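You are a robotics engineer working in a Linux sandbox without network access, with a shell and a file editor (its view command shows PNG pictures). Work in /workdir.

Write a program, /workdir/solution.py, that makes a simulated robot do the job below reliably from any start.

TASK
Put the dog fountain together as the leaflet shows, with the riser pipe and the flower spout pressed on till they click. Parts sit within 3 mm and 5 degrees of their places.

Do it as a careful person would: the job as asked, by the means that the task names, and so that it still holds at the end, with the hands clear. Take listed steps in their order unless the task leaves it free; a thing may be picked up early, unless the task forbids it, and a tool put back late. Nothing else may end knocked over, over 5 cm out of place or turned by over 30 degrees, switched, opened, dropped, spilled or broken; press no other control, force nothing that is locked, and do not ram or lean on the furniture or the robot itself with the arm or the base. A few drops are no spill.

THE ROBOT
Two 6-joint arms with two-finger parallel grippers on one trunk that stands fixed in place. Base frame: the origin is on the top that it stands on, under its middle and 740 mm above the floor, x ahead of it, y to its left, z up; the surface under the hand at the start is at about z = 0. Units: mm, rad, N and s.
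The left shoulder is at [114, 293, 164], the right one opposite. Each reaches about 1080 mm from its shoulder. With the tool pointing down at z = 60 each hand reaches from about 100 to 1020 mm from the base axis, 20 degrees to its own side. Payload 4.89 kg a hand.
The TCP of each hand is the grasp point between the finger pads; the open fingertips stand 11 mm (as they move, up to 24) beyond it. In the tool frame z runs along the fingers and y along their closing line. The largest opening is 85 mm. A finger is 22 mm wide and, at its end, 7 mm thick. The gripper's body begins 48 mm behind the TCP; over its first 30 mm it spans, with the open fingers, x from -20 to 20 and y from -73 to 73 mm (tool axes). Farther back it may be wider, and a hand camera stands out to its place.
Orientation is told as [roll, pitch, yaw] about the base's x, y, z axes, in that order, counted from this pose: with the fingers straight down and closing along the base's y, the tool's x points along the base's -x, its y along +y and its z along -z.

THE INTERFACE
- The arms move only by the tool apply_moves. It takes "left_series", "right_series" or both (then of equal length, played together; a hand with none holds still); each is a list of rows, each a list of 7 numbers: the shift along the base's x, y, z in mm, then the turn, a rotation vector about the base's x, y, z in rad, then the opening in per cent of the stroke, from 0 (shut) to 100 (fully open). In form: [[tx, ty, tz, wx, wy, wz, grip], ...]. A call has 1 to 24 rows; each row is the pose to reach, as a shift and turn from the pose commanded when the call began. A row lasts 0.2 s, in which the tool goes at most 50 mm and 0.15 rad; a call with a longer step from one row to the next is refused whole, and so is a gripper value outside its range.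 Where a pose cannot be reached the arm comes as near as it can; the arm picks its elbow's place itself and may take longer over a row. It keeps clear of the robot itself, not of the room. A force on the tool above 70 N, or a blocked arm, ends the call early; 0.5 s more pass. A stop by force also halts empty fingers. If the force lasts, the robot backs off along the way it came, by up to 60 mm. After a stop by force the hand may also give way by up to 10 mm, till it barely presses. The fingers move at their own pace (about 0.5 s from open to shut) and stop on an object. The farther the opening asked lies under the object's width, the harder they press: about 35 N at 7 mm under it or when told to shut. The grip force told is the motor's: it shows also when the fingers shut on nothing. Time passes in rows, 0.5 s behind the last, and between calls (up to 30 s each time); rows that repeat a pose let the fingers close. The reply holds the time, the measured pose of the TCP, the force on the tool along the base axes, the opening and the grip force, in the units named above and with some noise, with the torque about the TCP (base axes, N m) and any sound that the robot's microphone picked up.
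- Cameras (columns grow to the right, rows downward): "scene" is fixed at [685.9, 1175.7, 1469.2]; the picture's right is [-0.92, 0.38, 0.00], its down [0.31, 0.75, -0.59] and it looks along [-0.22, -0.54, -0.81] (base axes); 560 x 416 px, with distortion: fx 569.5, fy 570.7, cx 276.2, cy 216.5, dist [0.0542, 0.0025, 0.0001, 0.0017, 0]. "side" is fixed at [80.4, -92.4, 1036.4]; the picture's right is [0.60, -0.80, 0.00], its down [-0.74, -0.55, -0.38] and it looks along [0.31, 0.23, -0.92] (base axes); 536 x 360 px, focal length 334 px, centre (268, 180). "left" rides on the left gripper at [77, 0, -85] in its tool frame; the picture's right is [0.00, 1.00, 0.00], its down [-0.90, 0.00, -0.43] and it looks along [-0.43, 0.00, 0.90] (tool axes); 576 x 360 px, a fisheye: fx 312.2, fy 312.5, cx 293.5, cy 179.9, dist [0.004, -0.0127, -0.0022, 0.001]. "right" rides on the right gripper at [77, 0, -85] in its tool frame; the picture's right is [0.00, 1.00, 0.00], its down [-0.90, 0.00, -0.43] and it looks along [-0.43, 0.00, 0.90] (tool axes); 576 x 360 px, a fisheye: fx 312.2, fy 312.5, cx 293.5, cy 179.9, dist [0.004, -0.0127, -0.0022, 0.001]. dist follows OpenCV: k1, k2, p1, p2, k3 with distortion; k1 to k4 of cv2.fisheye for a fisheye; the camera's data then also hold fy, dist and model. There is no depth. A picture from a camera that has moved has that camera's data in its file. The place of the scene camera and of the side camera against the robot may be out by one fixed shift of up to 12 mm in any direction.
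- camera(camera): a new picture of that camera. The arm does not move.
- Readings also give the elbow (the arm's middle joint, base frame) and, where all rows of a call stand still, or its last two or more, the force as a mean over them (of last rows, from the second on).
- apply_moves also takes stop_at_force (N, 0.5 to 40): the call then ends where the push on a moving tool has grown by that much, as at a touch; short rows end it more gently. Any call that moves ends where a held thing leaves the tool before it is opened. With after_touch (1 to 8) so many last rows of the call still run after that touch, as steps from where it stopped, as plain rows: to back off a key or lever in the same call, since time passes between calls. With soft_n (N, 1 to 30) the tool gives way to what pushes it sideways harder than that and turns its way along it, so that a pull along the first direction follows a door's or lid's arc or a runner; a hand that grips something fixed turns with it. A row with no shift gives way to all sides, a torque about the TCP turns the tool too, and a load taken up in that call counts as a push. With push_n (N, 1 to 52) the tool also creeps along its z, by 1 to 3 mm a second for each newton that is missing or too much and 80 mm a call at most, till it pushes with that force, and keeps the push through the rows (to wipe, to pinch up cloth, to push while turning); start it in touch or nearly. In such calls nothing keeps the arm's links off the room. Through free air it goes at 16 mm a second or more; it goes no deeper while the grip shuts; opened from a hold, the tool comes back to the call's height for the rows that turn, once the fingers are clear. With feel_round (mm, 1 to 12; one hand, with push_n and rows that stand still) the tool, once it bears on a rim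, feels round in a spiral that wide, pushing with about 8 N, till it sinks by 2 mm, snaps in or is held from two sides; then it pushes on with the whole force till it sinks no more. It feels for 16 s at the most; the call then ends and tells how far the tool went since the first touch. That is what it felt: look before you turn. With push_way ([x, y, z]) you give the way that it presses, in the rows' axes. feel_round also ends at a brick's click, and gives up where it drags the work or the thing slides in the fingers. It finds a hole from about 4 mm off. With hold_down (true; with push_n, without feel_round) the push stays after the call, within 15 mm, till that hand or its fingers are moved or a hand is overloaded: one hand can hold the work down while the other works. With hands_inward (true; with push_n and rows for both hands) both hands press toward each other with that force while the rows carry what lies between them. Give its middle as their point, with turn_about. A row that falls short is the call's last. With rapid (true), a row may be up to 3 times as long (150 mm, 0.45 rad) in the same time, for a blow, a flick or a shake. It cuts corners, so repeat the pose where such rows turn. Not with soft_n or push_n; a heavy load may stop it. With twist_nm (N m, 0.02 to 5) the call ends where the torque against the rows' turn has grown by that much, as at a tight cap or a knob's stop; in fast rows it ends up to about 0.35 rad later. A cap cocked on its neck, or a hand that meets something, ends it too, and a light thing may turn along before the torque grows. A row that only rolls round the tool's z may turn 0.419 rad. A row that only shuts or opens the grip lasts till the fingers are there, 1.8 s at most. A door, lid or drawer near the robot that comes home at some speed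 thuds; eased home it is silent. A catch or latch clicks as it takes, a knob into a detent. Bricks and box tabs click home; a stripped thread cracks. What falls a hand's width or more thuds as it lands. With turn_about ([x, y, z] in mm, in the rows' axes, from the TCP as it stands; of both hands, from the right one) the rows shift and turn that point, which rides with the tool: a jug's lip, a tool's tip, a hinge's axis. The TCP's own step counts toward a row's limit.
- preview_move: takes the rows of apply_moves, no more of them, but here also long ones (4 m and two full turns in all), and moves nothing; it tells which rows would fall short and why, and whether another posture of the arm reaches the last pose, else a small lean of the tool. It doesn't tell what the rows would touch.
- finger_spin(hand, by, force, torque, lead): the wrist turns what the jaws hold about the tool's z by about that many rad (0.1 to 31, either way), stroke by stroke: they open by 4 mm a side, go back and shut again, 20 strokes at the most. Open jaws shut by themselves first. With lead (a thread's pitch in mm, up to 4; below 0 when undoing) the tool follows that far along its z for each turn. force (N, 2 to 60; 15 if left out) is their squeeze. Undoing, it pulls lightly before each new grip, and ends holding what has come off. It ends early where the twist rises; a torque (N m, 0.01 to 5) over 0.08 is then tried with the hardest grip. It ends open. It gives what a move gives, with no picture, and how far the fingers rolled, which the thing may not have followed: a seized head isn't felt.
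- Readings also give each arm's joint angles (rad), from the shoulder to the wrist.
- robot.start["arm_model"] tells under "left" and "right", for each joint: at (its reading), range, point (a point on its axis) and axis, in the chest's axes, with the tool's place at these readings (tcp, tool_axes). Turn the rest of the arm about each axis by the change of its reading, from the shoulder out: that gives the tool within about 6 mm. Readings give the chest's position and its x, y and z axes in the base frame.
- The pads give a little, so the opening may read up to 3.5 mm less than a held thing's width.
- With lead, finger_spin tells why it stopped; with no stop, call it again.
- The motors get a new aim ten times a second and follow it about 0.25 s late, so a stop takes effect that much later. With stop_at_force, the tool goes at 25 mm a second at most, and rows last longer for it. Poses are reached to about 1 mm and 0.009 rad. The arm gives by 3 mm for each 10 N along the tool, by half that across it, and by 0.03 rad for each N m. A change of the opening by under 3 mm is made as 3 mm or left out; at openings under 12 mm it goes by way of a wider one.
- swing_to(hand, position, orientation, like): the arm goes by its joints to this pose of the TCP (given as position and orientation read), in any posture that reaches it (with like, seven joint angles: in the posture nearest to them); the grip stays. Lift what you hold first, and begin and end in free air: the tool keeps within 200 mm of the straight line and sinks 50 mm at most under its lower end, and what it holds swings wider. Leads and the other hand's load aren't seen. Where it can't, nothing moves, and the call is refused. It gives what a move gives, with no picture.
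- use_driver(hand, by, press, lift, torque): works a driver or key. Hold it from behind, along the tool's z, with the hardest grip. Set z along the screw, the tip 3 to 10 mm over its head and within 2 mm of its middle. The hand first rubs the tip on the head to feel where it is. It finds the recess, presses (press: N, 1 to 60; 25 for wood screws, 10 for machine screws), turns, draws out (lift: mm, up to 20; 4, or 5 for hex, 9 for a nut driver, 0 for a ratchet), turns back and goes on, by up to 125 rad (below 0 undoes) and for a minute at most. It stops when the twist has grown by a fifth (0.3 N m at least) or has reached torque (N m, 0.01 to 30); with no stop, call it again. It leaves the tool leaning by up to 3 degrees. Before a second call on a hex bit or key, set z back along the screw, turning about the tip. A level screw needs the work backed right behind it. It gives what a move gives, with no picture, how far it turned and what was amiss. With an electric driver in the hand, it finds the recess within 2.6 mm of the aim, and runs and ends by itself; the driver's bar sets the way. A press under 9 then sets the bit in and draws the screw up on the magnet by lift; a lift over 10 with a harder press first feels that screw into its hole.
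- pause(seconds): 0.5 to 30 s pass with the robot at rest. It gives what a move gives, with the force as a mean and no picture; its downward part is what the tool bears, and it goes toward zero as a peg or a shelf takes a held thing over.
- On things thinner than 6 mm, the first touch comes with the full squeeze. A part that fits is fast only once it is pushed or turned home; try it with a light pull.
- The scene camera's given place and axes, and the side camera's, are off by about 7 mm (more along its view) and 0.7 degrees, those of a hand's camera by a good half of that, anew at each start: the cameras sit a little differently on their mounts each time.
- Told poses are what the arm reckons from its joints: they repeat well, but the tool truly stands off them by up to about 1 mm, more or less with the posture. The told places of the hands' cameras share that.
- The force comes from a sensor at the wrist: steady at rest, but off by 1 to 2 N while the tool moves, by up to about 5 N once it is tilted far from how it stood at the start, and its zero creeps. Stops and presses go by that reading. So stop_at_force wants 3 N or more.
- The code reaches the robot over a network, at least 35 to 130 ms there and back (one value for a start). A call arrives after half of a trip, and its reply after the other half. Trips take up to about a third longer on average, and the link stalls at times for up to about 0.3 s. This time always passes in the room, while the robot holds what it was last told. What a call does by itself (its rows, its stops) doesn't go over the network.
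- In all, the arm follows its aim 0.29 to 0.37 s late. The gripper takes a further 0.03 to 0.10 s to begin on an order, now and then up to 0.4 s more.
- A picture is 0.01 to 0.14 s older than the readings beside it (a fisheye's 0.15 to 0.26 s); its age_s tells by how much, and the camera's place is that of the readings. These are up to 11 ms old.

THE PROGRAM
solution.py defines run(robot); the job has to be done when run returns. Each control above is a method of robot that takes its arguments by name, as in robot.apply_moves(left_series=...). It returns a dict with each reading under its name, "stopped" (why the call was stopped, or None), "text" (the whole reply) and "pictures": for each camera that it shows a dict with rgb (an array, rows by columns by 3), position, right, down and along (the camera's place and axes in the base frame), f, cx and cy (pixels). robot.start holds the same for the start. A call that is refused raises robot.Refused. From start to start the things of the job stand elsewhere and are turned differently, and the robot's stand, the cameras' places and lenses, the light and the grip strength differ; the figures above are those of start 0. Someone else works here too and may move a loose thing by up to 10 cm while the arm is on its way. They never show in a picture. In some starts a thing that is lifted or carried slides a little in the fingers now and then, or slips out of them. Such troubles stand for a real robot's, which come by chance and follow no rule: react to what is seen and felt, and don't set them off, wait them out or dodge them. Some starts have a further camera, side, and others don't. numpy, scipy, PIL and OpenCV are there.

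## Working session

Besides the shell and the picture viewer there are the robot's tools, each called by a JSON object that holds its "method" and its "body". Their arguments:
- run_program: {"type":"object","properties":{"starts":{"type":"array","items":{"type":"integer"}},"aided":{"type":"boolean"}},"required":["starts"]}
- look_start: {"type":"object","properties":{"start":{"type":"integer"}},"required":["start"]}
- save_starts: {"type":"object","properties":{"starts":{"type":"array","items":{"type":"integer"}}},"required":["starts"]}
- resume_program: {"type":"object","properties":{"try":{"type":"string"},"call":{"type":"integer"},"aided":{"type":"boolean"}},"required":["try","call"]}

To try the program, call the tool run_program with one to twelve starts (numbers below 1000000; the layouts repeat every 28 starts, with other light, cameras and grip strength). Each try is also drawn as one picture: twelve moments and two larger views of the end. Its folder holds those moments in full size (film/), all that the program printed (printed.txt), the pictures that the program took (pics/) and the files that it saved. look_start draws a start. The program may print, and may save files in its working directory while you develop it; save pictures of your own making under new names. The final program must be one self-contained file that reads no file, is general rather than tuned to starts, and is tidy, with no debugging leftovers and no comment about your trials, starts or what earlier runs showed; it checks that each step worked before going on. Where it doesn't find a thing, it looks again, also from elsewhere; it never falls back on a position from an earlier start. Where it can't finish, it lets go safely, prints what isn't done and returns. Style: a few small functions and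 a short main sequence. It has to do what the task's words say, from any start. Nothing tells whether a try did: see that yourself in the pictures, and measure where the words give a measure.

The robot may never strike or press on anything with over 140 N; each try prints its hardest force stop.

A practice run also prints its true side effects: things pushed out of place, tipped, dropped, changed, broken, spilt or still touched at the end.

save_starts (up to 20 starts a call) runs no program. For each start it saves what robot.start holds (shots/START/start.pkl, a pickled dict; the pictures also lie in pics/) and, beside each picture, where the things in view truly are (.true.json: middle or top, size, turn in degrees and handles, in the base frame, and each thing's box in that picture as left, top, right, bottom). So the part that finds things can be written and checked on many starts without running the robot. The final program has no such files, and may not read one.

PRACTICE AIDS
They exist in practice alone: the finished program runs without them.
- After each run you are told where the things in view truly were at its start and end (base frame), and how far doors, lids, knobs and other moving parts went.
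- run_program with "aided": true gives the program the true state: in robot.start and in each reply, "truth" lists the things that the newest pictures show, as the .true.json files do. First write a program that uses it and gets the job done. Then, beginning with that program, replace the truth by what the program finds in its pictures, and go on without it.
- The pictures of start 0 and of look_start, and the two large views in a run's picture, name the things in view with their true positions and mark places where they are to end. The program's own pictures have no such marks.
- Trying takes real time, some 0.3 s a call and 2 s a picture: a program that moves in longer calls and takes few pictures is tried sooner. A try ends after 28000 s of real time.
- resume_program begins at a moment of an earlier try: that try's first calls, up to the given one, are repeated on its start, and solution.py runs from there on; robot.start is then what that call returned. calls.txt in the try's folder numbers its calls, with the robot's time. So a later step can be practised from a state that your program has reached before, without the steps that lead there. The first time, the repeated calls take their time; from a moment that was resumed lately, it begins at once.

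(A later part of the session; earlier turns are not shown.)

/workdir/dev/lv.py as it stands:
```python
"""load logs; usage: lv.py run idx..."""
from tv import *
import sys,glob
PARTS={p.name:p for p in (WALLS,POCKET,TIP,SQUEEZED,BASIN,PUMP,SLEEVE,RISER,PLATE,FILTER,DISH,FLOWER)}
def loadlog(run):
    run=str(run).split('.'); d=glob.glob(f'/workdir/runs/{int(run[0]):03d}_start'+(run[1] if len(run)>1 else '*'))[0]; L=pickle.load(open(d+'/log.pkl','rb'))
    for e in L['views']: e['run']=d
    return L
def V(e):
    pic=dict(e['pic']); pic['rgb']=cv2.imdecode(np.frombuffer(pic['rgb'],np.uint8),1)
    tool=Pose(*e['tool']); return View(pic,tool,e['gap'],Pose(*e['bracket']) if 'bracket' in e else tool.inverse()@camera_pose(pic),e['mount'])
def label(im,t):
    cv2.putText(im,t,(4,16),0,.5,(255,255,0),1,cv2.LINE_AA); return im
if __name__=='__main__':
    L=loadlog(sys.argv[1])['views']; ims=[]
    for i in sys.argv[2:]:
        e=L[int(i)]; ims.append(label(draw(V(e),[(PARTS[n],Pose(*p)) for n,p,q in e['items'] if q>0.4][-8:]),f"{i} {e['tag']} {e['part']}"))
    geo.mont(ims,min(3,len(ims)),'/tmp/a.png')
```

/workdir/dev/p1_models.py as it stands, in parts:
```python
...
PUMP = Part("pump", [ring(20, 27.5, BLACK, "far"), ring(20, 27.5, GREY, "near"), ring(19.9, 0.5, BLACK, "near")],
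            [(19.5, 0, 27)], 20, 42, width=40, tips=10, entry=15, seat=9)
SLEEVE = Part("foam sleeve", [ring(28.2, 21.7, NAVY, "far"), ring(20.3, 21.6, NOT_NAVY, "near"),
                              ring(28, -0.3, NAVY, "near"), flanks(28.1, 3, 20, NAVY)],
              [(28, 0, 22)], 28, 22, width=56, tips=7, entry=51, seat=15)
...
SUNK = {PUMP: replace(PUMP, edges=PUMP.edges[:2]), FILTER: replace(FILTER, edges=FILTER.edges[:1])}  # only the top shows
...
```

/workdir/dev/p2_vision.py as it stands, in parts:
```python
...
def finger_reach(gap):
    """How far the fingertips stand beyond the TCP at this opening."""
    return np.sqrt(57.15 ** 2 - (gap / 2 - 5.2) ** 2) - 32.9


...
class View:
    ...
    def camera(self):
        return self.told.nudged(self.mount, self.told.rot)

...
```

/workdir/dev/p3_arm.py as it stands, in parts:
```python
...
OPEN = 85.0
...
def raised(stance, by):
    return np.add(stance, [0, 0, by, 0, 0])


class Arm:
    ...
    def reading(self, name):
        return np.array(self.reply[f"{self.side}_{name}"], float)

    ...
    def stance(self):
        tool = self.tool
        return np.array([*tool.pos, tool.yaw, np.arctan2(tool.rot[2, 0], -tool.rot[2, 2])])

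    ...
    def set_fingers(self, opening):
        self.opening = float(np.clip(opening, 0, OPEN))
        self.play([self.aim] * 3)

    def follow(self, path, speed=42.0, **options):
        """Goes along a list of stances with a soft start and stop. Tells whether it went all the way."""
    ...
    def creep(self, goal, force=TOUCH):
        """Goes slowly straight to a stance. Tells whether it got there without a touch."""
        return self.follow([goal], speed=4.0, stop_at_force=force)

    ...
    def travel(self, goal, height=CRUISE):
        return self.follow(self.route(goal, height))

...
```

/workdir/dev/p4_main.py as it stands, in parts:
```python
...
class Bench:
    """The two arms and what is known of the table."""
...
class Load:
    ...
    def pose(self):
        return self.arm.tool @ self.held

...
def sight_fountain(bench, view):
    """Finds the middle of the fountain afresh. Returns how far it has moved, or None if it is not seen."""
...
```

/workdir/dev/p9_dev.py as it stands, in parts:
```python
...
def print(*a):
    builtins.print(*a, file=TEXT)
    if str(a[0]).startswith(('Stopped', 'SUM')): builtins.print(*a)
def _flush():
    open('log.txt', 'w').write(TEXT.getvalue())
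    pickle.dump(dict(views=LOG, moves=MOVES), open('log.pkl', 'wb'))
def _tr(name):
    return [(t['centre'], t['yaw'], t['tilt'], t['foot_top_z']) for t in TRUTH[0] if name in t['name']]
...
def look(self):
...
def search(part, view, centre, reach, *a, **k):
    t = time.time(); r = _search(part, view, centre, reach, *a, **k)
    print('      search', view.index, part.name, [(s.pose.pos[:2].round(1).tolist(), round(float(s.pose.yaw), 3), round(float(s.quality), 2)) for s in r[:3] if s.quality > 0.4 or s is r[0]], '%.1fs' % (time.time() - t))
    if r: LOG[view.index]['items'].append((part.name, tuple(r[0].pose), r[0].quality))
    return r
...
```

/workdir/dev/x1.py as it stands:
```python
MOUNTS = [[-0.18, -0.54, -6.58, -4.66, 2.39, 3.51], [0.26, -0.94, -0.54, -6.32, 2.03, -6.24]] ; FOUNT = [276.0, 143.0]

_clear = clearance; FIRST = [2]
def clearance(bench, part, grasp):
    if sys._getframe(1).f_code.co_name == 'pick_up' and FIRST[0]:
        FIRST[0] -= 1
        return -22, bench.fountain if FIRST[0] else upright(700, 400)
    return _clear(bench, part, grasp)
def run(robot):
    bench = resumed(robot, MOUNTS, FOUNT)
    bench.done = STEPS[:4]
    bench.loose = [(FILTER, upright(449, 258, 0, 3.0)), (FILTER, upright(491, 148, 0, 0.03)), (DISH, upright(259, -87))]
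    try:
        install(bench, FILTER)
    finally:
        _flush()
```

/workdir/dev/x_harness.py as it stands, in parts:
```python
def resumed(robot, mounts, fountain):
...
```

```bash
cd /workdir; awk '/===== foam/{f=1} f' runs/029_start44/log.txt | cut -c1-260 | head -120
```

```text
===== foam sleeve
 [64] look 22 find_seat left t=115.5 at [299.3 137.  107.3   0.    0. ] gap 85.3 [([469.0, 428.0, 11.0], -97.0, 0, [0.0, 22.0])]
      search 22 basin [([299.7, 137.1], -0.0, 0.99)] 0.1s
      search 22 pump [([300.2, 136.7], -0.0, 1.0), ([291.0, 137.4], -0.0, 0.68)] 0.1s
 [66] look 23 look_afresh left t=118.6 at [429.8 427.5 165.3   0.    0. ] gap 85.3 [([469.0, 428.0, 11.0], -97.0, 0, [0.0, 22.0])]
      search 23 foam sleeve [([468.8, 427.8], -0.0, 1.0)] 0.1s
 [68] look 24 look_afresh left t=120.5 at [468.5 427.9 101.7   0.    0. ] gap 85.3 [([469.0, 428.0, 11.0], -97.0, 0, [0.0, 22.0])]
      search 24 foam sleeve [([468.3, 427.8], -0.0, 0.99)] 0.1s
 [71] look 25 close_in left t=125.6 at [468.6 427.9  26.3   0.    0. ] gap 70.5 [([514.0, 514.0, 11.0], -97.0, 0, [0.0, 22.0])]
      fit foam sleeve [468.64 426.74   0.  ] yaw -0.000 tilt 0.000 q 0.06 in hand [-0.09 -1.1  26.3 ] 0.002
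   ## pick_up failed
 [78] look 26 find_seat left t=133.7 at [299.6 137.4 106.4   0.    0. ] gap 85.3 [([514.0, 514.0, 11.0], -97.0, 0, [0.0, 22.0])]
      search 26 basin [([299.6, 137.0], -0.0, 0.97)] 0.1s
      search 26 pump [([300.0, 136.6], -0.0, 1.0), ([291.0, 137.2], -0.0, 0.68)] 0.0s
 [80] look 27 look_afresh left t=136.8 at [429.8 427.6 165.4   0.    0. ] gap 85.3 [([514.0, 514.0, 11.0], -97.0, 0, [0.0, 22.0])]
      search 27 foam sleeve [([434.2, 397.5], -0.0, 0.0)] 0.0s
      search 27 foam sleeve [([514.4, 513.8], -0.0, 1.0)] 0.2s
   ## pick_up failed
 [84] look 28 find_seat left t=140.4 at [299.6 136.8 106.3   0.    0. ] gap 85.3 [([514.0, 514.0, 11.0], -97.0, 0, [0.0, 22.0])]
      search 28 basin [([299.6, 136.8], -0.0, 0.95)] 0.0s
      search 28 pump [([300.1, 136.5], -0.0, 1.0), ([291.0, 137.2], -0.0, 0.76)] 0.0s
 [86] look 29 look_afresh left t=143.9 at [429.7 513.1 165.2   0.    0. ] gap 85.3 [([514.0, 514.0, 11.0], -97.0, 0, [0.0, 22.0])]
      search 29 foam sleeve [([514.7, 513.1], -0.0, 1.0)] 0.0s
 [88] look 30 look_afresh left t=146.0 at [515.1 512.8 102.1   0.    0. ] gap 85.3 [([514.0, 514.0, 11.0], -97.0, 0, [0.0, 22.0])]
      search 30 foam sleeve [([514.4, 513.3], -0.0, 1.0)] 0.0s
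 [91] look 31 close_in left t=151.0 at [514.3 513.4  26.5   0.    0. ] gap 70.5 [([514.0, 514.0, 11.0], -97.0, 0, [0.0, 22.0])]
      fit foam sleeve [514.21 513.06   0.  ] yaw -0.000 tilt 0.000 q 0.99 in hand [ 0.04 -0.29 26.5 ] 0.002
 [95] look 32 bring_over left t=159.1 at [299.5 136.9 152.    0.    0. ] gap 39.3 [([300.0, 137.0, 136.0], -100.0, 0, [125.0, 147.0])]
      in hand [-0.    0.34 -0.28] 0.71
      search 32 basin [([300.0, 136.9], -0.0, 0.95)] 0.0s
 [97] look 33 bring_over left t=160.9 at [300.1 136.4  90.4   0.    0. ] gap 39.3 [([300.0, 137.0, 74.0], -100.0, 0, [63.0, 85.0])]
      in hand [-0.    0.39 -0.4 ] 0.69
 [99] move t=164.9 {'stop_at_force': 4} at [300.  135.8  66.5   0.    0. ] gap 39.3 F [0.4 0.3 0.4] ['stopped in row 8 (left hand): touch']
 [105] look 34 is_seated left t=175.2 at [299.6 135.7 117.    0.    0. ] gap 85.3 [([300.0, 131.0, 41.0], -108.0, 51, [7.0, 75.0])]
   !! MOVED cordless pump [301.0, 137.0, 30.0] [298.0, 142.0, 34.0] 16
      fit foam sleeve [303.27 136.91  14.77] yaw 1.571 tilt 0.000 q 0.23 in hand [ -4.09   1.41 102.21] 0.004
   check [ 3.21  0.44 -0.23] 0.23
 [107] look 35 is_seated left t=176.6 at [324.9 135.7 142.4   0.    0. ] gap 85.3 [([300.0, 131.0, 41.0], -108.0, 51, [7.0, 75.0])]
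      fit foam sleeve [300.9  135.5   15.17] yaw 1.571 tilt 0.000 q 0.32 in hand [ 23.49   0.12 127.33] 0.004
   check [ 0.84 -0.97  0.17] 0.32
   ## is_seated failed
   ## nudge
 [115] look 36 is_seated left t=192.9 at [300.1  136.3  110.3    1.57   0.  ] gap 85.3 [([300.0, 128.0, 40.0], -108.0, 55, [7.0, 73.0])]
      fit foam sleeve [299.43 138.58  13.57] yaw 1.571 tilt 0.000 q 0.43 in hand [-2.28  1.04 96.73] 0.000
   check [-0.63  2.11 -1.43] 0.43
 [117] look 37 is_seated left t=194.4 at [325.2  136.4  135.2    1.57   0.  ] gap 85.3 [([300.0, 128.0, 40.0], -108.0, 55, [7.0, 73.0])]
      fit foam sleeve [298.34 135.02  16.07] yaw 1.571 tilt 0.000 q 0.45 in hand [  1.27  27.34 119.02] 0.000
   check [-1.72 -1.45  1.07] 0.45
   ## is_seated failed
   ## nudge
 [125] look 38 is_seated left t=210.9 at [300.  136.5 109.9  -0.    0. ] gap 85.3 [([299.0, 129.0, 40.0], -108.0, 56, [7.0, 73.0])]
      fit foam sleeve [302.49 136.29  15.03] yaw 1.571 tilt 0.000 q 0.14 in hand [-2.49  0.26 94.87] 0.000
   check [ 2.42 -0.19  0.03] 0.14
 [127] look 39 is_seated left t=212.4 at [325.  137.  134.9  -0.    0. ] gap 85.3 [([299.0, 129.0, 40.0], -108.0, 56, [7.0, 73.0])]
      fit foam sleeve [300.86 134.96  13.86] yaw 1.571 tilt 0.000 q 0.24 in hand [ 24.14  -1.44 121.05] 0.000
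   check [ 0.8  -1.52 -1.14] 0.24
   ## is_seated failed
   ## nudge
 [135] look 40 is_seated left t=228.1 at [300.   136.3  110.4    0.79   0.  ] gap 85.3 [([298.0, 132.0, 41.0], -118.0, 54, [7.0, 75.0])]
      fit foam sleeve [300.53 135.57  14.78] yaw 1.571 tilt 0.000 q 0.24 in hand [ 0.14 -0.7  95.62] 0.000
   check [ 0.47 -0.9  -0.22] 0.24
 [137] look 41 is_seated left t=229.5 at [324.8  136.1  135.     0.79   0.  ] gap 85.3 [([298.0, 132.0, 41.0], -118.0, 54, [7.0, 75.0])]
      fit foam sleeve [298.23 137.33  17.04] yaw 1.571 tilt 0.000 q 0.42 in hand [ 17.88  19.92 117.92] 0.000
   check [-1.83  0.86  2.04] 0.42
   ## is_seated failed
   ## nudge
 [145] look 42 is_seated left t=245.8 at [300.2  136.8  109.9   -0.78   0.  ] gap 85.3 [([299.0, 132.0, 40.0], -113.0, 59, [8.0, 73.0])]
      fit foam sleeve [301.89 137.15  14.96] yaw 1.571 tilt 0.000 q 0.16 in hand [-1.14  1.82 94.93] 0.002
   check [ 1.83  0.68 -0.04] 0.16
 [147] look 43 is_seated left t=247.3 at [325.5  136.5  135.2   -0.78   0.  ] gap 85.3 [([299.0, 132.0, 40.0], -113.0, 59, [8.0, 73.0])]
      fit foam sleeve [299.88 138.1   15.3 ] yaw 1.571 tilt 0.000 q 0.22 in hand [ 19.07 -16.44 120.01] 0.002
   check [-0.18  1.63  0.3 ] 0.22
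   ## is_seated failed
   ## take_out
 [152] move t=265.3 {'stop_at_force': 6.0} at [514.1 513.3  35.3   0.    0. ] gap 58.8 F [ 0.4 -0.3  0.9] ['stopped in row 9 (left hand): touch']
   ## put_back
 [159] look 44 find_seat left t=274.1 at [299.8 136.8 106.7   0.   -0. ] gap 85.3 [([510.0, 515.0, 31.0], -60.0, 32, [6.0, 55.0])]
   !! MOVED cordless pump [301.0, 144.0, 35.0] [506.0, 521.0, 21.0] 0
      search 44 basin [([300.0, 137.1], -0.0, 0.99)] 0.0s
      search 44 pump [([287.3, 137.4], -0.0, 0.44)] 0.0s
   ## sight_seat failed
 [160] look 45 find_seat left t=274.1 at [299.8 136.8 106.7   0.   -0. ] gap 85.3 [([510.0, 515.0, 31.0], -60.0, 32, [6.0, 55.0])]
      search 45 basin [([299.8, 137.1], -0.0, 0.99)] 0.0s
      search 45 pump [([287.2, 137.4], -0.0, 0.46)] 0.0s
   ## sight_seat failed
 [162] look 46 find_seat left t=276.3 at [329.6 136.9 126.8   0.   -0. ] gap 85.3 [([510.0, 515.0, 31.0], -60.0, 32, [6.0, 55.0])]
      search 46 basin [([300.0, 137.0], -0.0, 1.0)] 0.0s
      search 46 pump [([292.5, 137.3], -0.0, 0.52)] 0.0s
   ## sight_seat failed
 [164] look 47 find_seat left t=278.5 at [299.6 136.9 106.4   0.   -0. ] gap 85.3 [([510.0, 515.0, 31.0], -60.0, 32, [6.0, 55.0])]
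      search 47 basin [([299.8, 137.0], -0.0, 0.97)] 0.0s
      search 47 pump [([287.2, 137.6], -0.0, 0.44)] 0.0s
   ## sight_seat failed
 [166] look 48 find_seat left t=280.4 at [339.8 137.  196.    0.    0. ] gap 85.3 [([510.0, 515.0, 31.0], -60.0, 32, [6.0, 55.0])]
      search 48 basin [([299.7, 137.0], -0.0, 1.0)] 0.0s
      search 48 pump [([297.0, 137.4], -0.0, 0.9)] 0.0s
 [168] look 49 look_afresh left t=283.7 at [430.3 513.7 165.    0.    0. ] gap 85.3 [([510.0, 515.0, 31.0], -60.0, 32, [6.0, 55.0])]
      search 49 foam sleeve [([521.5, 517.0], -0.0, 0.22)] 0.0s
      search 49 foam sleeve [([521.5, 517.0], -0.0, 0.22)] 0.2s
   ## pick_up failed
 [170] look 50 last_seen left t=286.2 at [369.8  459.8  320.    -0.     0.45] gap 85.3 [([510.0, 515.0, 31.0], -60.0, 32, [6.0, 55.0])]
      search 50 foam sleeve [([517.2, 518.2], -0.0, 0.48)] 0.3s
 [171] look 51 last_seen right t=31.3 at [ 369.5  -460.2   319.8    -0.      0.45] gap 85.3 [([510.0, 515.0, 31.0], -60.0, 32, [6.0, 55.0])]
      search 51 foam sleeve [([107.7, -452.6], -0.0, 0.3)] 0.3s
 [173] look 52 last_seen left t=289.8 at [429.7  169.7  319.5    0.     0.45] gap 85.3 [([510.0, 515.0, 31.0], -60.0, 32, [6.0, 55.0])]
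      search 52 foam sleeve [([115.9, 395.0], -0.0, 0.42)] 0.3s
 [176] look 53 last_seen right t=295.7 at [ 429.1  -169.9   319.5    -0.      0.45] gap 85.3 [([510.0, 515.0, 31.0], -60.0, 32, [6.0, 55.0])]
      search 53 foam sleeve [([111.2, -437.9], -0.0, 0.24)] 0.3s
 [179] look 54 last_seen left t=302.0 at [300.4   60.1  320.1    0.     0.45] gap 85.3 [([510.0, 515.0, 31.0], -60.0, 32, [6.0, 55.0])]
      search 54 foam sleeve [([267.5, 71.2], -0.0, 0.17)] 0.2s
 [182] look 55 last_seen right t=308.7 at [299.3  -59.7  319.8   -0.     0.45] gap 85.3 [([510.0, 515.0, 31.0], -60.0, 32, [6.0, 55.0])]
      search 55 foam sleeve [([469.6, 77.4], -0.0, 0.24)] 0.3s
 [185] look 56 last_seen left t=314.4 at [469.9  314.8  319.7    0.     0.45] gap 85.3 [([510.0, 515.0, 31.0], -60.0, 32, [6.0, 55.0])]
      search 56 foam sleeve [([511.7, 526.3], -0.0, 0.74)] 0.3s
 [189] look 57 find_seat left t=317.9 at [299.6  136.9  106.9    0.     0.01] gap 85.3 [([510.0, 515.0, 31.0], -60.0, 32, [6.0, 55.0])]
      search 57 basin [([299.9, 136.9], -0.0, 0.99)] 0.0s
      search 57 pump [([287.3, 137.4], -0.0, 0.5)] 0.0s
   ## sight_seat failed
 [190] look 58 find_seat left t=317.9 at [299.6  136.9  106.9    0.     0.01] gap 85.3 [([510.0, 515.0, 31.0], -60.0, 32, [6.0, 55.0])]
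      search 58 basin [([299.8, 137.0], -0.0, 0.96)] 0.0s
```

```bash
cd /workdir/dev; python lv.py 29.44 22 32 33 34 35 36; python - <<'E'
from lv import *
L=loadlog('29.44')
for m in L['moves']:
    if 92<=m['call']<=106: print(m['call'], m['opt'], m['frm'].round(1), '->', m['aim'].round(1), m['stance'].round(1), m['force'], m['gap'])
E
```

```text
92 {} [514.4 513.3  26.5   0.    0. ] -> [514.3 513.4  26.8   0.    0. ] [514.2 513.5  27.5   0.    0. ] [-0.6 -0.1  2.5] 39.3
93 {} [514.3 513.4  26.8   0.    0. ] -> [514.3 513.3 114.7   0.    0. ] [514.3 513.2 114.5   0.    0. ] [ 0.7 -0.1 -0.7] 39.3
94 {} [514.3 513.3 114.7   0.    0. ] -> [299.5 137.  152.4   0.    0. ] [299.5 136.9 152.    0.    0. ] [0.1 0.4 0.2] 39.3
96 {} [299.5 137.  152.4   0.    0. ] -> [299.9 136.3  90.7   0.    0. ] [300.1 136.4  90.4   0.    0. ] [ 1.2  0.3 -1. ] 39.3
98 {} [299.9 136.3  90.7   0.    0. ] -> [300.  136.3  85.    0.    0. ] [300.3 136.7  85.3   0.    0. ] [ 0.6  0.  -0.7] 39.3
99 {'stop_at_force': 4} [300.  136.3  85.    0.    0. ] -> [299.9 136.2  66.5   0.    0. ] [300.  135.8  66.5   0.    0. ] [0.4 0.3 0.4] 39.3
100 {} [299.9 136.2  66.5   0.    0. ] -> [299.9 136.1  66.5   0.    0. ] [300.  135.8  66.5   0.    0. ] [ 0.6 -0.2  0. ] 57.7
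101 {} [299.9 136.1  66.5   0.    0. ] -> [299.9 136.   52.5   0.    0. ] [299.8 135.6  52.5   0.    0. ] [ 0.6 -0.2 -0.3] 57.7
102 {} [299.9 136.   52.5   0.    0. ] -> [299.9 135.9  52.5   0.    0. ] [299.8 135.6  52.4   0.    0. ] [ 0.5 -0.3 -0.4] 63.7
103 {} [299.9 135.9  52.5   0.    0. ] -> [299.8 135.8 117.4   0.    0. ] [299.6 135.7 117.1   0.    0. ] [ 0.3 -0.6 -0.5] 63.7
104 {} [299.8 135.8 117.4   0.    0. ] -> [299.8 135.8 117.3   0.    0. ] [299.6 135.7 117.    0.    0. ] [ 0.4 -0.6 -0.5] 85.3
106 {} [299.8 135.8 117.3   0.    0. ] -> [324.8 135.8 142.3   0.    0. ] [324.9 135.7 142.4   0.    0. ] [ 0.  -0.3  0.1] 85.3
```

View /tmp/a.png

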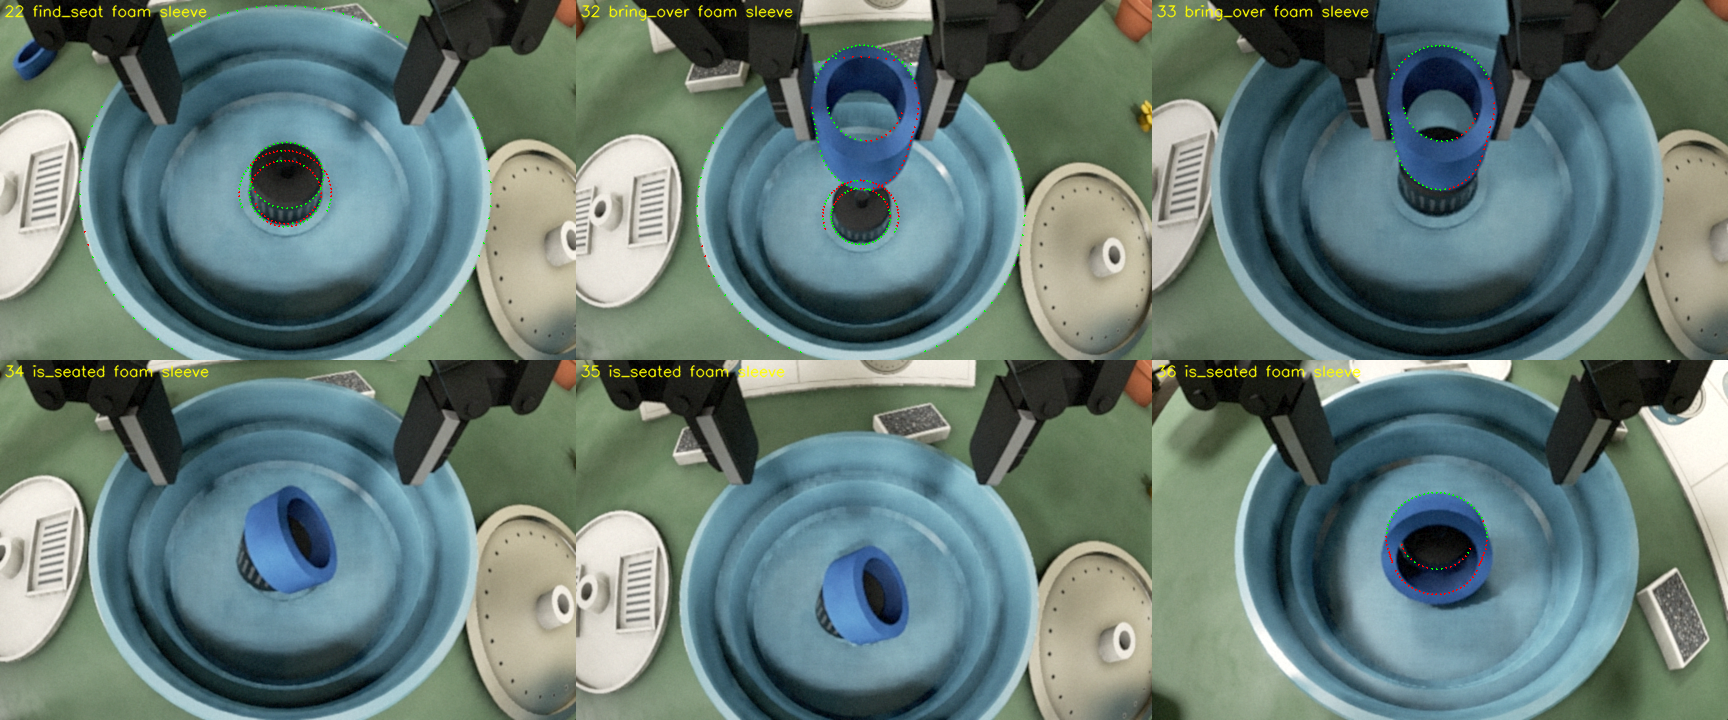

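```bash
cd /workdir/dev; cat mkx.py x_harness.py; echo ------; cat xa.txt; echo ------; cat xb.txt; echo -----; cat exp1.py | head -60; echo ----; cat exp2.py | head -80; ls ../runs
```

```text
"""mkx.py run.start call : prints the state for a resume"""
from lv import *
L=loadlog(sys.argv[1])['views']; call=int(sys.argv[2])
m=[[x['mount'] for x in L if x['side']==s and x['mount'].any()][-1] for s in ('left','right')]
e=[x for x in L if x['call']<=call][-1]
b=[t for t in e['truth'] if 'basin' in t['name']] or [t for x in L if x['call']<=call for t in x['truth'] if 'basin' in t['name']][-1:]
print('MOUNTS =',[(x*[1,1,1,1e3,1e3,1e3]).round(2).tolist() for x in m],'; FOUNT =',b[0]['centre'][:2])


def resumed(robot, mounts, fountain):
    for name in ('camera', 'apply_moves', 'preview_move', 'pause', 'swing_to'):
        def wrapped(_f=getattr(robot, name), _n=name, **k):
            CALLS[0] += 1
            r = _f(**k)
            if _n == 'camera': TRUTH[0] = r.get('truth', [])
            return r
        setattr(robot, name, wrapped)
    if 'arm_model' not in robot.start:
        robot.start['arm_model'] = {'left': {'point': [[60, 420, 0]]}, 'right': {'point': [[60, -420, 0]]}}
    bench = Bench(robot)
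    for arm, m in zip(bench.arms, mounts): arm.mount = np.array(m) * [1, 1, 1, 1e-3, 1e-3, 1e-3]
    bench.fountain = upright(*fountain)
    return bench
------

def run(robot):
    bench = resumed(robot, MOUNTS, FOUNT)
    arm = bench.arms[0]; CUR[0] = 'foam sleeve'
    try:
        arm.follow([[*FOUNT, 107, 0, 0]])
        v = arm.look(); sight_fountain(bench, v); c = bench.fountain.pos[:2]
        for trial, (dx, dy) in enumerate(((2, 0), (-2, 0), (2.5, 1), (-1, 2.5), (3, -2), (0, 0))):
            for yaw in (1.57, 0, 0.8, -0.8):
                arm.opening = 78
                arm.follow([[*c, 100, yaw, 0], [*c, 80, yaw, 0]])
                ok = arm.creep([*c, 50, yaw, 0])
                arm.set_fingers(57); g = arm.gap
                sideways = np.r_[hand_rot(*arm.aim[3:])[:, 1], 0, 0]
                arm.follow([raised(arm.aim + shift * sideways, -depth) for shift, depth in ((1.5, 1), (-1.5, 2), (2.5, 3), (-2.5, 4), (0, 5))], speed=1.5)
                arm.set_fingers(70); arm.follow([[*c, 100, yaw, 0]]); arm.look(); t = _tr('sleeve')[0]
                print('SUM', trial, yaw, ok, g, t)
                if t[0][2] < 28: break
            # cock it again
            arm.follow([[*c, 80, 0, 0]]); arm.creep([*c, 42, 0, 0]); arm.set_fingers(50)
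            arm.follow([[*c, 90, 0, 0]], speed=15); arm.set_fingers(36)
            arm.follow([[c[0] + dx, c[1] + dy, 90, 0, 0]]); arm.creep([c[0] + dx, c[1] + dy, 60, 0, 0], 4)
            arm.set_fingers(70); arm.follow([[*c, 100, 0, 0]]); arm.look(); print('SUM  cocked', _tr('sleeve')[0])
    finally:
        _flush()
------

_clear = clearance; FIRST = [2]
def clearance(bench, part, grasp):
    if sys._getframe(1).f_code.co_name == 'pick_up' and FIRST[0]:
        FIRST[0] -= 1
        return -22, bench.fountain if FIRST[0] else upright(700, 400)
    return _clear(bench, part, grasp)
def run(robot):
    bench = resumed(robot, MOUNTS, FOUNT)
    bench.done = STEPS[:4]
    bench.loose = [(FILTER, upright(449, 258, 0, 3.0)), (FILTER, upright(491, 148, 0, 0.03)), (DISH, upright(259, -87))]
    try:
        install(bench, FILTER)
    finally:
        _flush()
-----

import pickle
np.set_printoptions(suppress=True,precision=2,linewidth=200)
LOG=[]
def note(A,tag):
    r=A.reply
    extra=[l for l in r['text'].split('\n') if not any(l.startswith(k) for k in ('left_','right_','chest','clock','left joints','right joints'))]
    print(f'{tag:22s} t={r["clock"]} tool',A.tool.pos,'gap',A.gap,'grip',A.reading('grasp_force'),'F',A.reading('ft_force'),r['stopped'],extra)
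def tru(A,name):
    for t in TR[0]:
        if name in t['name']: print('      truth',t['name'],t['centre'],t['yaw'],t['tilt'],t['foot_top_z'])
def shot(A,tag,items=()):
    v=A.look(); LOG.append(dict(tag=tag,pic=v.lens,tool=tuple(v.tool),gap=A.gap,mount=A.mount.copy(),items=[(p.name,tuple(q)) for p,q in items]))
    pickle.dump(LOG,open('log.pkl','wb')); return v
def calib(A,c):
    vs=[]
    for dx,dy,z,yaw,lean in [(0,0,175,0,0),(0,30,175,-1.3,0),(50,-70,190,0,0.4),(0,70,175,0,0),(0,-30,175,1.3,0)]:
        A.travel([c[0]+dx,c[1]+dy,z,yaw,lean]); vs.append(shot(A,'calib'))
    A.mount,b=fit_mount(vs,upright(*c[:2])); print('mount',A.mount*[1,1,1,1e3,1e3,1e3],b.pos,[round(quality(BASIN,b,v),2) for v in vs])
    return b
def pick(A,part,c,yaw,opening,pre=14):
    z=part.tips+finger_reach(part.width)
    A.opening=OPEN; A.travel([c[0],c[1],z+65,yaw,0]); v=shot(A,'hover '+part.name)
    s=search(part,v,c,20)[0]; print('seen',part.name,s.pose.pos,s.pose.yaw,s.quality)
    if part.period: yaw=yaw+wrap(s.pose.yaw-yaw,part.period)
    g=np.array([*s.pose.pos[:2],z,yaw,0]); A.opening=min(85,part.width+pre)
    A.follow([g+[0,0,40,0,0]]); A.follow([g],stop_at_force=6); A.settle(g); note(A,'down')
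    A.set_fingers(opening); note(A,'closed')
    v=shot(A,'closed '+part.name,[(part,s.pose)]); s2=fit(part,s.pose,v); held=A.tool.inverse()@s2.pose; print('held',held.pos,s2.quality)
    A.follow([g+[0,0,90,0,0]]); note(A,'lifted')
    v=shot(A,'lifted '+part.name,[(part,A.tool@held)]); s3=fit(part,A.tool@held,v,IN_FINGERS,A.tool.rot); print('held lifted',(A.tool.inverse()@s3.pose).pos,s3.pose.tilt,s3.quality); tru(A,part.name)
    return held
def over(A,part,held,c,yaw,zs):
    for z in zs:
        off=hand_rot(yaw)@held.pos; g=np.array([c[0]-off[0],c[1]-off[1],z-off[2],yaw,0])
        if z==zs[0]: A.travel(g,g[2])
        else: A.follow([g])
        A.settle(g); v=shot(A,f'over {part.name} {z}',[(part,A.tool@held)])
        s3=fit(part,A.tool@held,v,IN_FINGERS,A.tool.rot); print('held over',z,(A.tool.inverse()@s3.pose).pos,round(s3.pose.tilt,3),s3.quality)
    return g
def down(A,part,held,dz,force):
    A.follow([A.stance-[0,0,dz,0,0]],stop_at_force=force); note(A,f'down {force}'); print('      foot',(A.tool@held).pos)
def leave(A,part,c):
    A.set_fingers(part.width+10); note(A,'released'); A.follow([A.stance+[0,0,65,0,0]]); A.set_fingers(85); v=shot(A,'after '+part.name); tru(A,part.name); tru(A,'basin'); return v
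TR=[[]]
def run(robot):
    cam=robot.camera
    def camera(**k):
        r=cam(**k); TR[0]=r.get('truth',[]); return r
    robot.camera=camera
    L,R=Arm(robot,'left'),Arm(robot,'right')
    T={}
    for t in robot.start['truth']: T.setdefault(t['name'],[]).append(np.array(t['centre']))
    for A,y in ((L,560),(R,-320)):
        A.follow([A.stance*[1,1,0,1,1]+[0,0,340,0,0]]); A.travel([400,y,320,0,0])
    bR=calib(R,T['fountain basin'][0]); R.travel([400,-320,300,0,0])
    bL=calib(L,T['fountain basin'][0])
    held=pick(L,PUMP,T['cordless pump'][0],0.5,0); over(L,PUMP,held,bL.pos,0,[125,35]); down(L,PUMP,held,35,6); v=leave(L,PUMP,bL.pos)
    p=search(PUMP,v,bL.pos,5,6)[0]; print('pump at',p.pose.pos-bL.pos,p.quality)
    held=pick(L,SLEEVE,T['foam sleeve'][0],0,53); over(L,SLEEVE,held,p.pose.pos,0,[125,55]); down(L,SLEEVE,held,45,6); v=leave(L,SLEEVE,bL.pos)
----

np.set_printoptions(suppress=True,precision=2,linewidth=200)
def run(robot):
    L,R=Arm(robot,'left'),Arm(robot,'right')
    for A,y in ((L,560),(R,-320)):
        A.follow([A.stance*[1,1,0,1,1]+[0,0,340,0,0]]); A.travel([400,y,320,0,0])
    L.travel([400,300,120,0,0])
    def raw(d,n=1,hold=1):
        rows=[[*(np.array(d)*k/n),0,0,0,100] for k in range(1,n+1)]; p=L.tool.pos
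        L.reply=robot.apply_moves(left_series=np.array(rows+[rows[-1]]*hold,float).tolist()); return L.tool.pos-p
    for d in ([0,0,0],[0,0,0],[.3,0,0],[.3,0,0],[.3,0,0],[.3,0,0],[-.3,0,0],[-.3,0,0],[-.3,0,0],[-.3,0,0],[-.3,0,0],[0,.5,0],[0,.5,0],[0,.5,0],[0,-.5,0],[0,-.5,0],[0,-.5,0],[0,0,1],[0,0,-1],[0,0,-1],[2,0,0],[-2,0,0],[0,2,0],[0,-2,0],[0,0,20],[0,0,0],[0,0,-20],[0,0,0],[0,0,-20],[0,0,20],[0,0,20]):
        print(d,raw(d),L.tool.pos,L.reading('orientation')*1000)
    for k in range(3):
        L.reply=robot.pause(seconds=1.5); print('pause',L.tool.pos)
    L.travel([450,430,60,0,0])
    for g in (85,66,54,40,16):
        L.set_fingers(g); L.follow([[450,430,finger_reach(g)+6,0,0]]); L.follow([[450,430,finger_reach(g)-4,0,0]],stop_at_force=5)
        print('gap',L.gap,'touch',L.tool.pos,L.reading('ft_force'),finger_reach(g)); L.follow([[450,430,45,0,0]])
    L.set_fingers(54); L.travel([380,520,200,0,0])
    for p in ([295,385,31],[270,380,31],[242,398,31],[246,335,31],[268,583,35],[229,575,35],[195,557,35],[154,560,35],[138,548,35],[124,532,35]):
        az=np.arctan2(p[1]-420,p[0]-60); out=[]
        for da in (-1.2,-0.8,-0.4,0,0.4,0.8,1.2):
            for lean in (0,0.1,0.2,0.3,0.4,0.5,0.6,0.7,0.8,None):
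                if lean is None or L.reaches(L.route([*p,az+da,lean],150)): break
            out.append(lean)
        print(p,round(np.hypot(p[1]-420,p[0]-60)),round(az,2),out)
003_start0
004_start0
005_start0
006_start0
007_start0
008_start0
009_start0
009_start1
009_start2
009_start3
009_start4
009_start5
010_start1
010_start10
010_start11
010_start12
010_start2
010_start3
010_start4
010_start5
010_start6
010_start7
010_start8
010_start9
011_start4
012_start4
013_start10
014_start12
015_start4
016_start4
017_start4
018_start10
018_start2
018_start3
018_start5
018_start7
018_start9
019_start10
019_start2
019_start3
019_start5
019_start7
019_start9
020_start2
021_start2
022_start2
023_start13
023_start14
023_start15
023_start16
023_start17
023_start18
023_start19
023_start20
023_start21
023_start22
023_start23
023_start7
024_start18
024_start21
024_start24
024_start25
024_start26
024_start27
024_start28
024_start29
024_start30
024_start31
024_start32
024_start33
025_start29
026_start33
027_start33
028_start33
029_start34
029_start35
029_start36
029_start37
029_start38
029_start39
029_start40
029_start41
029_start42
029_start43
029_start44
029_start45
```

```bash
cd /workdir; for r in 010 018 019 023 024 029; do for d in runs/${r}_*; do [ -f $d/log.txt ] && echo -n "$d: " && awk '/===== foam/{f=1} /===== riser/{f=0} f' $d/log.txt | grep -E "move t=.*stop_at_force': 4|is_seated left|is_seated right|nudge" | sed -E 's/.*at (\[[^]]*\]) gap ([0-9.]+) (.*)/\1 \2 \3/' | cut -c1-90 | head -3 | tr '\n' '|'; echo; done; done | cut -c1-250; cat runs/022_start2/printed.txt | head -40; cat runs/021_start2/printed.txt | head -40
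```

```text
runs/019_start10: [307.8  129.7   66.7    0.     0.01] 38.9 F [ 0.2 -0.3  1.3] ['stopped in row 7 (left hand|[308.   130.3  117.5    0.     0.01] 85.1 [([308.0, 129.0, 26.0], -90.0, 0, [15.0, 37.0])]|
runs/019_start2: [277.1 142.   62.1  -0.    0. ] 38.2 F [-0.1  0.2  0.9] ['stopped in row 7 (left hand): to|[276.9 142.2 113.   -0.    0. ] 85.3 [([279.0, 143.0, 41.0], -74.0, 17, [21.0, 60.0])]|[302.1 141.8 138.4  -0.    0. ] 85.3 [([279.0, 143.0, 4
runs/019_start3: [255.2 129.   66.1   0.   -0. ] 38.1 F [0.9 0.5 0.8] ['stopped in row 7 (left hand): touch|[255.3 129.  117.2   0.   -0. ] 85.1 [([255.0, 129.0, 26.0], -78.0, 0, [15.0, 37.0])]|
runs/019_start5: [295.1 142.2  65.7  -0.    0. ] 38.1 F [0.3 0.2 0.5] ['stopped in row 8 (left hand): touch|[295.  142.2 116.2   0.   -0. ] 85.1 [([296.0, 143.0, 26.0], -105.0, 0, [15.0, 37.0])]|
runs/019_start7: [184.4 144.5  65.8  -0.    0. ] 39.1 F [0.7 0.  0.1] ['stopped in row 7 (left hand): touch|[184.2 144.7 116.6  -0.    0. ] 85.1 [([186.0, 144.0, 26.0], -77.0, 0, [15.0, 37.0])]|
runs/019_start9: [280.8 140.4  61.3   0.    0. ] 37.5 F [0.1 0.  1.2] ['stopped in row 7 (left hand): touch|[280.8 140.3 112.7   0.   -0. ] 85.1 [([281.0, 140.0, 38.0], -105.0, 10, [21.0, 55.0])]|[305.6 140.7 137.    0.    0. ] 85.1 [([281.0, 140.0, 
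runs/023_start13: [270.   140.9   66.3    0.     0.01] 38.9 F [0.5 0.1 0.5] ['stopped in row 7 (left hand): |[270.   140.3  116.9    0.     0.01] 85.1 [([268.0, 140.0, 26.0], -87.0, 0, [15.0, 37.0])]|
runs/023_start14: [302.4 135.5  65.6  -0.   -0. ] 38.8 F [ 0.1 -0.2  0.8] ['stopped in row 8 (left hand): to|[302.1 135.4 116.6  -0.   -0. ] 85.3 [([301.0, 135.0, 26.0], -91.0, 0, [15.0, 37.0])]|
runs/023_start15: [231.7  143.2   66.4   -0.     0.01] 38.0 F [-0.5  0.1  0.2] ['stopped in row 7 (left hand|[231.3  143.2  117.6   -0.     0.01] 85.1 [([232.0, 143.0, 26.0], -106.0, 0, [15.0, 37.0])|
runs/023_start16: [302.7 137.2  65.8  -0.    0. ] 38.0 F [0.5 0.  1.4] ['stopped in row 8 (left hand): touch|[302.7 136.7 116.6  -0.    0. ] 85.3 [([301.0, 136.0, 26.0], -105.0, 0, [15.0, 37.0])]|
runs/023_start17: [297.9  134.6   65.7    0.     0.01] 38.4 F [0.1 0.1 0.2] ['stopped in row 8 (left hand): |[297.7  134.5  116.9    0.     0.01] 84.8 [([298.0, 136.0, 26.0], -49.0, 0, [15.0, 37.0])]|
runs/023_start18: [236.4 180.6  65.9   0.   -0. ] 38.9 F [ 0.  -0.1  0. ] ['stopped in row 8 (left hand): to|[236.2 180.6 116.9   0.   -0. ] 85.3 [([235.0, 180.0, 26.0], -114.0, 0, [15.0, 37.0])]|
runs/023_start19: [292.1  143.8   66.2    0.     0.01] 38.4 F [0.  0.3 1.1] ['stopped in row 8 (left hand): |[291.4  143.9  117.5    0.     0.01] 84.8 [([293.0, 144.0, 26.0], -75.0, 0, [15.0, 37.0])]|
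runs/023_start20: [202.7 102.3  67.7   0.    0. ] 39.4 F [-0.5  0.3  1.5] ['stopped in row 7 (left hand): to|[202.2 102.6 118.5   0.    0. ] 85.0 [([201.0, 103.0, 26.0], -82.0, 0, [15.0, 37.0])]|
runs/023_start21: [280.3 137.9  67.    0.    0. ] 38.3 F [-0.3  0.4  0.6] ['stopped in row 7 (left hand): to|[279.7 137.5 118.    0.    0. ] 84.7 [([279.0, 137.0, 26.0], -92.0, 0, [15.0, 37.0])]|
runs/023_start22: [248.6  139.7   66.2   -0.     0.01] 39.6 F [-0.2  0.6  1.7] ['stopped in row 8 (left hand|[248.5  139.3  117.1   -0.     0.01] 85.2 [([247.0, 139.0, 26.0], -119.0, 0, [15.0, 37.0])|
runs/023_start23: [249.8  143.8   69.5    0.    -0.01] 37.7 F [0.  0.1 0.4] ['stopped in row 7 (left hand): |[249.1  143.7  120.7    0.    -0.01] 85.3 [([248.0, 136.0, 40.0], -66.0, 36, [11.0, 70.0])|[274.3  143.8  145.3    0.    -0.01] 85.3 [([248.0
runs/023_start7: [258.2  143.4   66.5   -0.     0.01] 39.1 F [0.6 0.5 1.7] ['stopped in row 8 (left hand): |[257.6  142.8  116.9   -0.     0.01] 84.9 [([259.0, 143.0, 26.0], -71.0, 0, [15.0, 37.0])]|
runs/024_start18: [256.1 132.1  65.8   0.    0. ] 38.9 F [ 0.3 -0.1  0.6] ['stopped in row 7 (left hand): to|[256.  131.6 116.9   0.    0. ] 85.3 [([257.0, 132.0, 26.0], -113.0, 0, [15.0, 37.0])]|
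runs/024_start21: [280.2 138.   65.7  -0.    0. ] 38.9 F [-0.1  0.3  1.3] ['stopped in row 7 (left hand): to|[280.4 138.  116.6  -0.    0. ] 85.3 [([279.0, 137.0, 26.0], -88.0, 0, [15.0, 37.0])]|
runs/024_start24: [251.5  91.4  65.6   0.    0. ] 39.3 F [-1.3 -0.6  0.1] ['stopped in row 7 (left hand): to|[251.8  91.8 116.9   0.    0. ] 85.2 [([252.0, 91.0, 26.0], -123.0, 0, [15.0, 37.0])]|
runs/024_start25: [253.  149.6  67.1  -0.    0. ] 38.8 F [ 0.1 -0.2  0.7] ['stopped in row 7 (left hand): to|[252.6 149.7 117.9  -0.    0. ] 85.3 [([253.0, 150.0, 26.0], -66.0, 0, [15.0, 37.0])]|
runs/024_start26: [260.6  95.3  65.9   0.    0. ] 38.5 F [-0.4 -0.5  1.1] ['stopped in row 7 (left hand): to|[260.8  95.5 116.9   0.    0. ] 85.1 [([262.0, 95.0, 26.0], -101.0, 0, [15.0, 37.0])]|
runs/024_start27: [260.3 134.   66.9  -0.    0. ] 38.9 F [-0.2  0.2  0.3] ['stopped in row 8 (left hand): to|[260.2 134.2 117.4  -0.    0. ] 85.1 [([260.0, 134.0, 26.0], -100.0, 0, [15.0, 37.0])]|
runs/024_start28: [297.5  142.3   66.5    0.     0.01] 38.5 F [0.6 0.5 0.6] ['stopped in row 8 (left hand): |[297.1  142.2  117.1    0.     0.01] 85.2 [([298.0, 143.0, 26.0], -106.0, 0, [15.0, 37.0])|
runs/024_start29: [254.4 142.4  66.6  -0.    0. ] 38.5 F [ 0.3 -0.4  1.8] ['stopped in row 8 (left hand): to|[254.7 142.8 117.7  -0.    0. ] 84.7 [([254.0, 143.0, 26.0], -50.0, 0, [15.0, 37.0])]|
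runs/024_start30: [276.  142.9  65.3  -0.   -0. ] 38.0 F [ 0.8 -0.7 -0.2] ['stopped in row 8 (left hand): to|[276.4 142.6 116.7  -0.   -0. ] 85.3 [([276.0, 142.0, 26.0], -74.0, 0, [15.0, 37.0])]|
runs/024_start31: [254.7 128.2  66.   -0.    0. ] 38.9 F [ 0.5 -0.8  0.6] ['stopped in row 7 (left hand): to|[254.9 128.6 116.7  -0.    0. ] 85.1 [([254.0, 128.0, 26.0], -80.0, 0, [15.0, 37.0])]|
runs/024_start32: [284.  143.4  65.9  -0.   -0. ] 38.0 F [0.6 0.3 1. ] ['stopped in row 8 (left hand): touch|[283.7 142.8 116.8   0.   -0. ] 85.1 [([284.0, 143.0, 26.0], -73.0, 0, [15.0, 37.0])]|
runs/024_start33: [296.1 142.8  67.2   0.   -0. ] 37.9 F [ 0.1 -0.6  1.8] ['stopped in row 7 (left hand): to|[295.7 142.6 118.3   0.   -0. ] 85.3 [([296.0, 143.0, 26.0], -105.0, 0, [15.0, 37.0])]|
runs/029_start34: [279.8 143.5  67.1  -0.   -0. ] 39.6 F [0.  0.4 1. ] ['stopped in row 7 (left hand): touch|[279.5 143.7 118.2  -0.   -0. ] 85.1 [([280.0, 143.0, 26.0], -119.0, 0, [15.0, 37.0])]|
runs/029_start35: [258.2  143.5   66.7    0.    -0.01] 38.4 F [-0.5  0.3  0.3] ['stopped in row 8 (left hand|[258.3  143.3  117.7    0.    -0.01] 85.3 [([258.0, 144.0, 26.0], -76.0, 0, [15.0, 37.0])]|
runs/029_start36: [212.7  165.    66.4    0.     0.01] 38.0 F [-0.3 -0.4  1.1] ['stopped in row 7 (left hand|[212.5  164.8  117.9    0.     0.01] 85.2 [([213.0, 164.0, 26.0], -103.0, 0, [15.0, 37.0])|
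runs/029_start37: [282.  140.6  66.4  -0.   -0. ] 38.0 F [ 0.2 -0.3  0.9] ['stopped in row 8 (left hand): to|[282.1 140.8 117.3  -0.    0. ] 85.3 [([283.0, 140.0, 26.0], -104.0, 0, [15.0, 37.0])]|
runs/029_start38: [309.7 129.1  65.9  -0.    0. ] 38.9 F [ 0.  -0.3  0.3] ['stopped in row 8 (left hand): to|[309.1 128.9 117.3  -0.    0. ] 85.1 [([309.0, 128.0, 26.0], -89.0, 0, [15.0, 37.0])]|
runs/029_start39: [292.3  141.5   67.8    0.     0.12] 38.1 F [ 0.  -0.8 -0.2] ['head pan, tilt: [0.248, 1.1|[292.4  141.6  118.7    0.     0.12] 85.1 [([291.0, 142.0, 26.0], -149.0, 0, [15.0, 37.0])|
runs/029_start40: [288.7 144.7  67.5  -0.    0. ] 38.4 F [-0.2  0.1  1. ] ['stopped in row 8 (left hand): to|[288.5 145.  118.4  -0.    0. ] 84.8 [([289.0, 145.0, 26.0], -84.0, 0, [15.0, 37.0])]|
runs/029_start41: [268.7 141.2  66.2   0.    0. ] 38.3 F [ 0.6  0.9 -0.3] ['stopped in row 7 (left hand): to|[268.8 141.  117.4   0.    0. ] 85.3 [([269.0, 141.0, 26.0], -91.0, 0, [15.0, 37.0])]|
runs/029_start42: [301.4 136.   71.9   0.    0. ] 38.4 F [0.  0.2 0.3] ['stopped in row 8 (left hand): touch|[301.3 135.9 123.    0.    0. ] 85.2 [([302.0, 132.0, 40.0], -100.0, 23, [16.0, 63.0])]|[326.4  136.1  148.1    0.     0.01] 85.2 [([302.0, 1
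runs/029_start43: [231.2 143.7  66.    0.    0. ] 38.4 F [ 0.5 -0.1  0.6] ['stopped in row 7 (left hand): to|[231.2 143.6 117.    0.   -0. ] 85.1 [([232.0, 143.0, 26.0], -101.0, 0, [15.0, 37.0])]|
runs/029_start44: [300.  135.8  66.5   0.    0. ] 39.3 F [0.4 0.3 0.4] ['stopped in row 8 (left hand): touch|[299.6 135.7 117.    0.    0. ] 85.3 [([300.0, 131.0, 41.0], -108.0, 51, [7.0, 75.0])]|[324.9 135.7 142.4   0.    0. ] 85.3 [([300.0, 131.0, 
runs/029_start45: [296.5 137.1  66.1  -0.    0. ] 39.2 F [-0.1  0.   1. ] ['stopped in row 8 (left hand): to|[296.4 137.1 116.7  -0.    0. ] 85.1 [([297.0, 136.0, 26.0], -47.0, 0, [15.0, 37.0])]|
```

```bash
cd /workdir/dev; cat build.sh; sed -n 60,95p ../runs/029_start44/calls.txt | cut -c1-140; python - <<'E'
s=open('x_harness.py').read()
s=s.replace("    bench = Bench(robot)\n","    robot.start.setdefault('pictures', {})\n    for side in ('left', 'right'):\n        robot.start['pictures'][side] = robot.camera(camera=side)['pictures'][side]\n    bench = Bench(robot)\n")
open('x_harness.py','w').write(s)
E
python mkx.py 29.44 88
```

```text
#!/bin/bash
cd /workdir/dev
cat p1_models.py p2_vision.py p3_arm.py p4_main.py "$@" > ../solution.py && python -m py_compile ../solution.py && echo built
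60 113.8 s camera
61 113.9 s preview_move
62 114.0 s preview_move
63 115.5 s apply_moves
64 115.6 s camera
65 118.6 s apply_moves
66 118.8 s camera
67 120.5 s apply_moves
68 120.6 s camera
69 122.0 s apply_moves
70 125.6 s apply_moves
71 125.7 s camera
72 127.0 s apply_moves
73 128.6 s apply_moves
74 130.1 s apply_moves
75 130.2 s preview_move
76 130.3 s preview_move
77 133.7 s apply_moves
78 133.8 s camera
79 136.8 s apply_moves
80 136.9 s camera
81 137.3 s preview_move
82 137.4 s preview_move
83 140.4 s apply_moves
84 140.4 s camera
85 143.9 s apply_moves
86 143.9 s camera
87 146.0 s apply_moves
88 146.1 s camera
89 147.4 s apply_moves
90 151.0 s apply_moves
91 151.2 s camera
92 153.8 s apply_moves
93 155.5 s apply_moves
94 159.1 s apply_moves
95 159.2 s camera
MOUNTS = [[3.13, -1.56, 4.04, -8.05, -4.5, 2.8], [2.41, 2.28, -3.93, 2.67, 1.03, -0.81]] ; FOUNT = [300.0, 137.0]
```

```bash
cd /workdir/dev; cat > xc.txt <<'E'

def run(robot):
    bench = resumed(robot, MOUNTS, FOUNT)
    arm = bench.arms[0]; CUR[0] = 'foam sleeve'
    home = np.array([440., 430.]); where = np.array([514., 514.])
    try:
        for trial, (depth, shut, dx, dy) in enumerate(((8, 0, 0, 0), (7, 5, 0, 0))):
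            arm.opening = OPEN
            arm.travel([*FOUNT, 107, 0, 0]); v = arm.look(); sight_fountain(bench, v)
            c = search(SUNK[PUMP], v, bench.fountain.pos, 5, 9)[0].pose.pos[:2]
            arm.travel([*where, 102, 0, 0]); s = search(SLEEVE, arm.look(), where, 20)[0].pose.pos
            z = 22 - depth + finger_reach(11)
            arm.opening = 25
            arm.follow([[s[0], s[1] + 22.6, z + 30, 0, 0]]); arm.creep([s[0], s[1] + 22.6, z, 0, 0]); arm.look()
            arm.set_fingers(shut); arm.look(); print('SUM gripped', arm.gap, arm.reading('grasp_force'), _tr('sleeve'))
            arm.travel([c[0] + dx, c[1] + 22.6 + dy, z + 65, 0, 0], z + 125); arm.look(); print('SUM over', arm.gap, c, _tr('sleeve'), _tr('pump'))
            arm.follow([[c[0] + dx, c[1] + 22.6 + dy, z + 56, 0, 0]])
            arm.creep([c[0] + dx, c[1] + 22.6 + dy, z + 18, 0, 0], 4); arm.look(); print('SUM down', arm.stance[2] - z, _tr('sleeve'), _tr('pump'))
            arm.set_fingers(arm.gap + 4); arm.look(); print('SUM open', arm.gap, _tr('sleeve'), _tr('pump'))
            arm.follow([raised(arm.aim, 60)]); arm.look(); print('SUM RESULT', trial, _tr('sleeve'), _tr('pump'))
            if _tr('sleeve')[0][0][2] > 28: break
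            arm.opening = 70
            arm.follow([[*c, 85, 0, 0]]); arm.creep([*c, 43, 0, 0]); arm.set_fingers(50)
            arm.follow([[*c, 90, 0, 0]], speed=15); arm.set_fingers(36)
            arm.travel([*home, 45, 0, 0], 155); arm.creep([*home, 24, 0, 0], 4); arm.set_fingers(66); arm.follow([raised(arm.aim, 70)]); where = home
    finally:
        _flush()
E
(python mkx.py 29.44 88; cat xc.txt) > x1.py; ./build.sh p9_dev.py x_harness.py x1.py
```

```text
built
```

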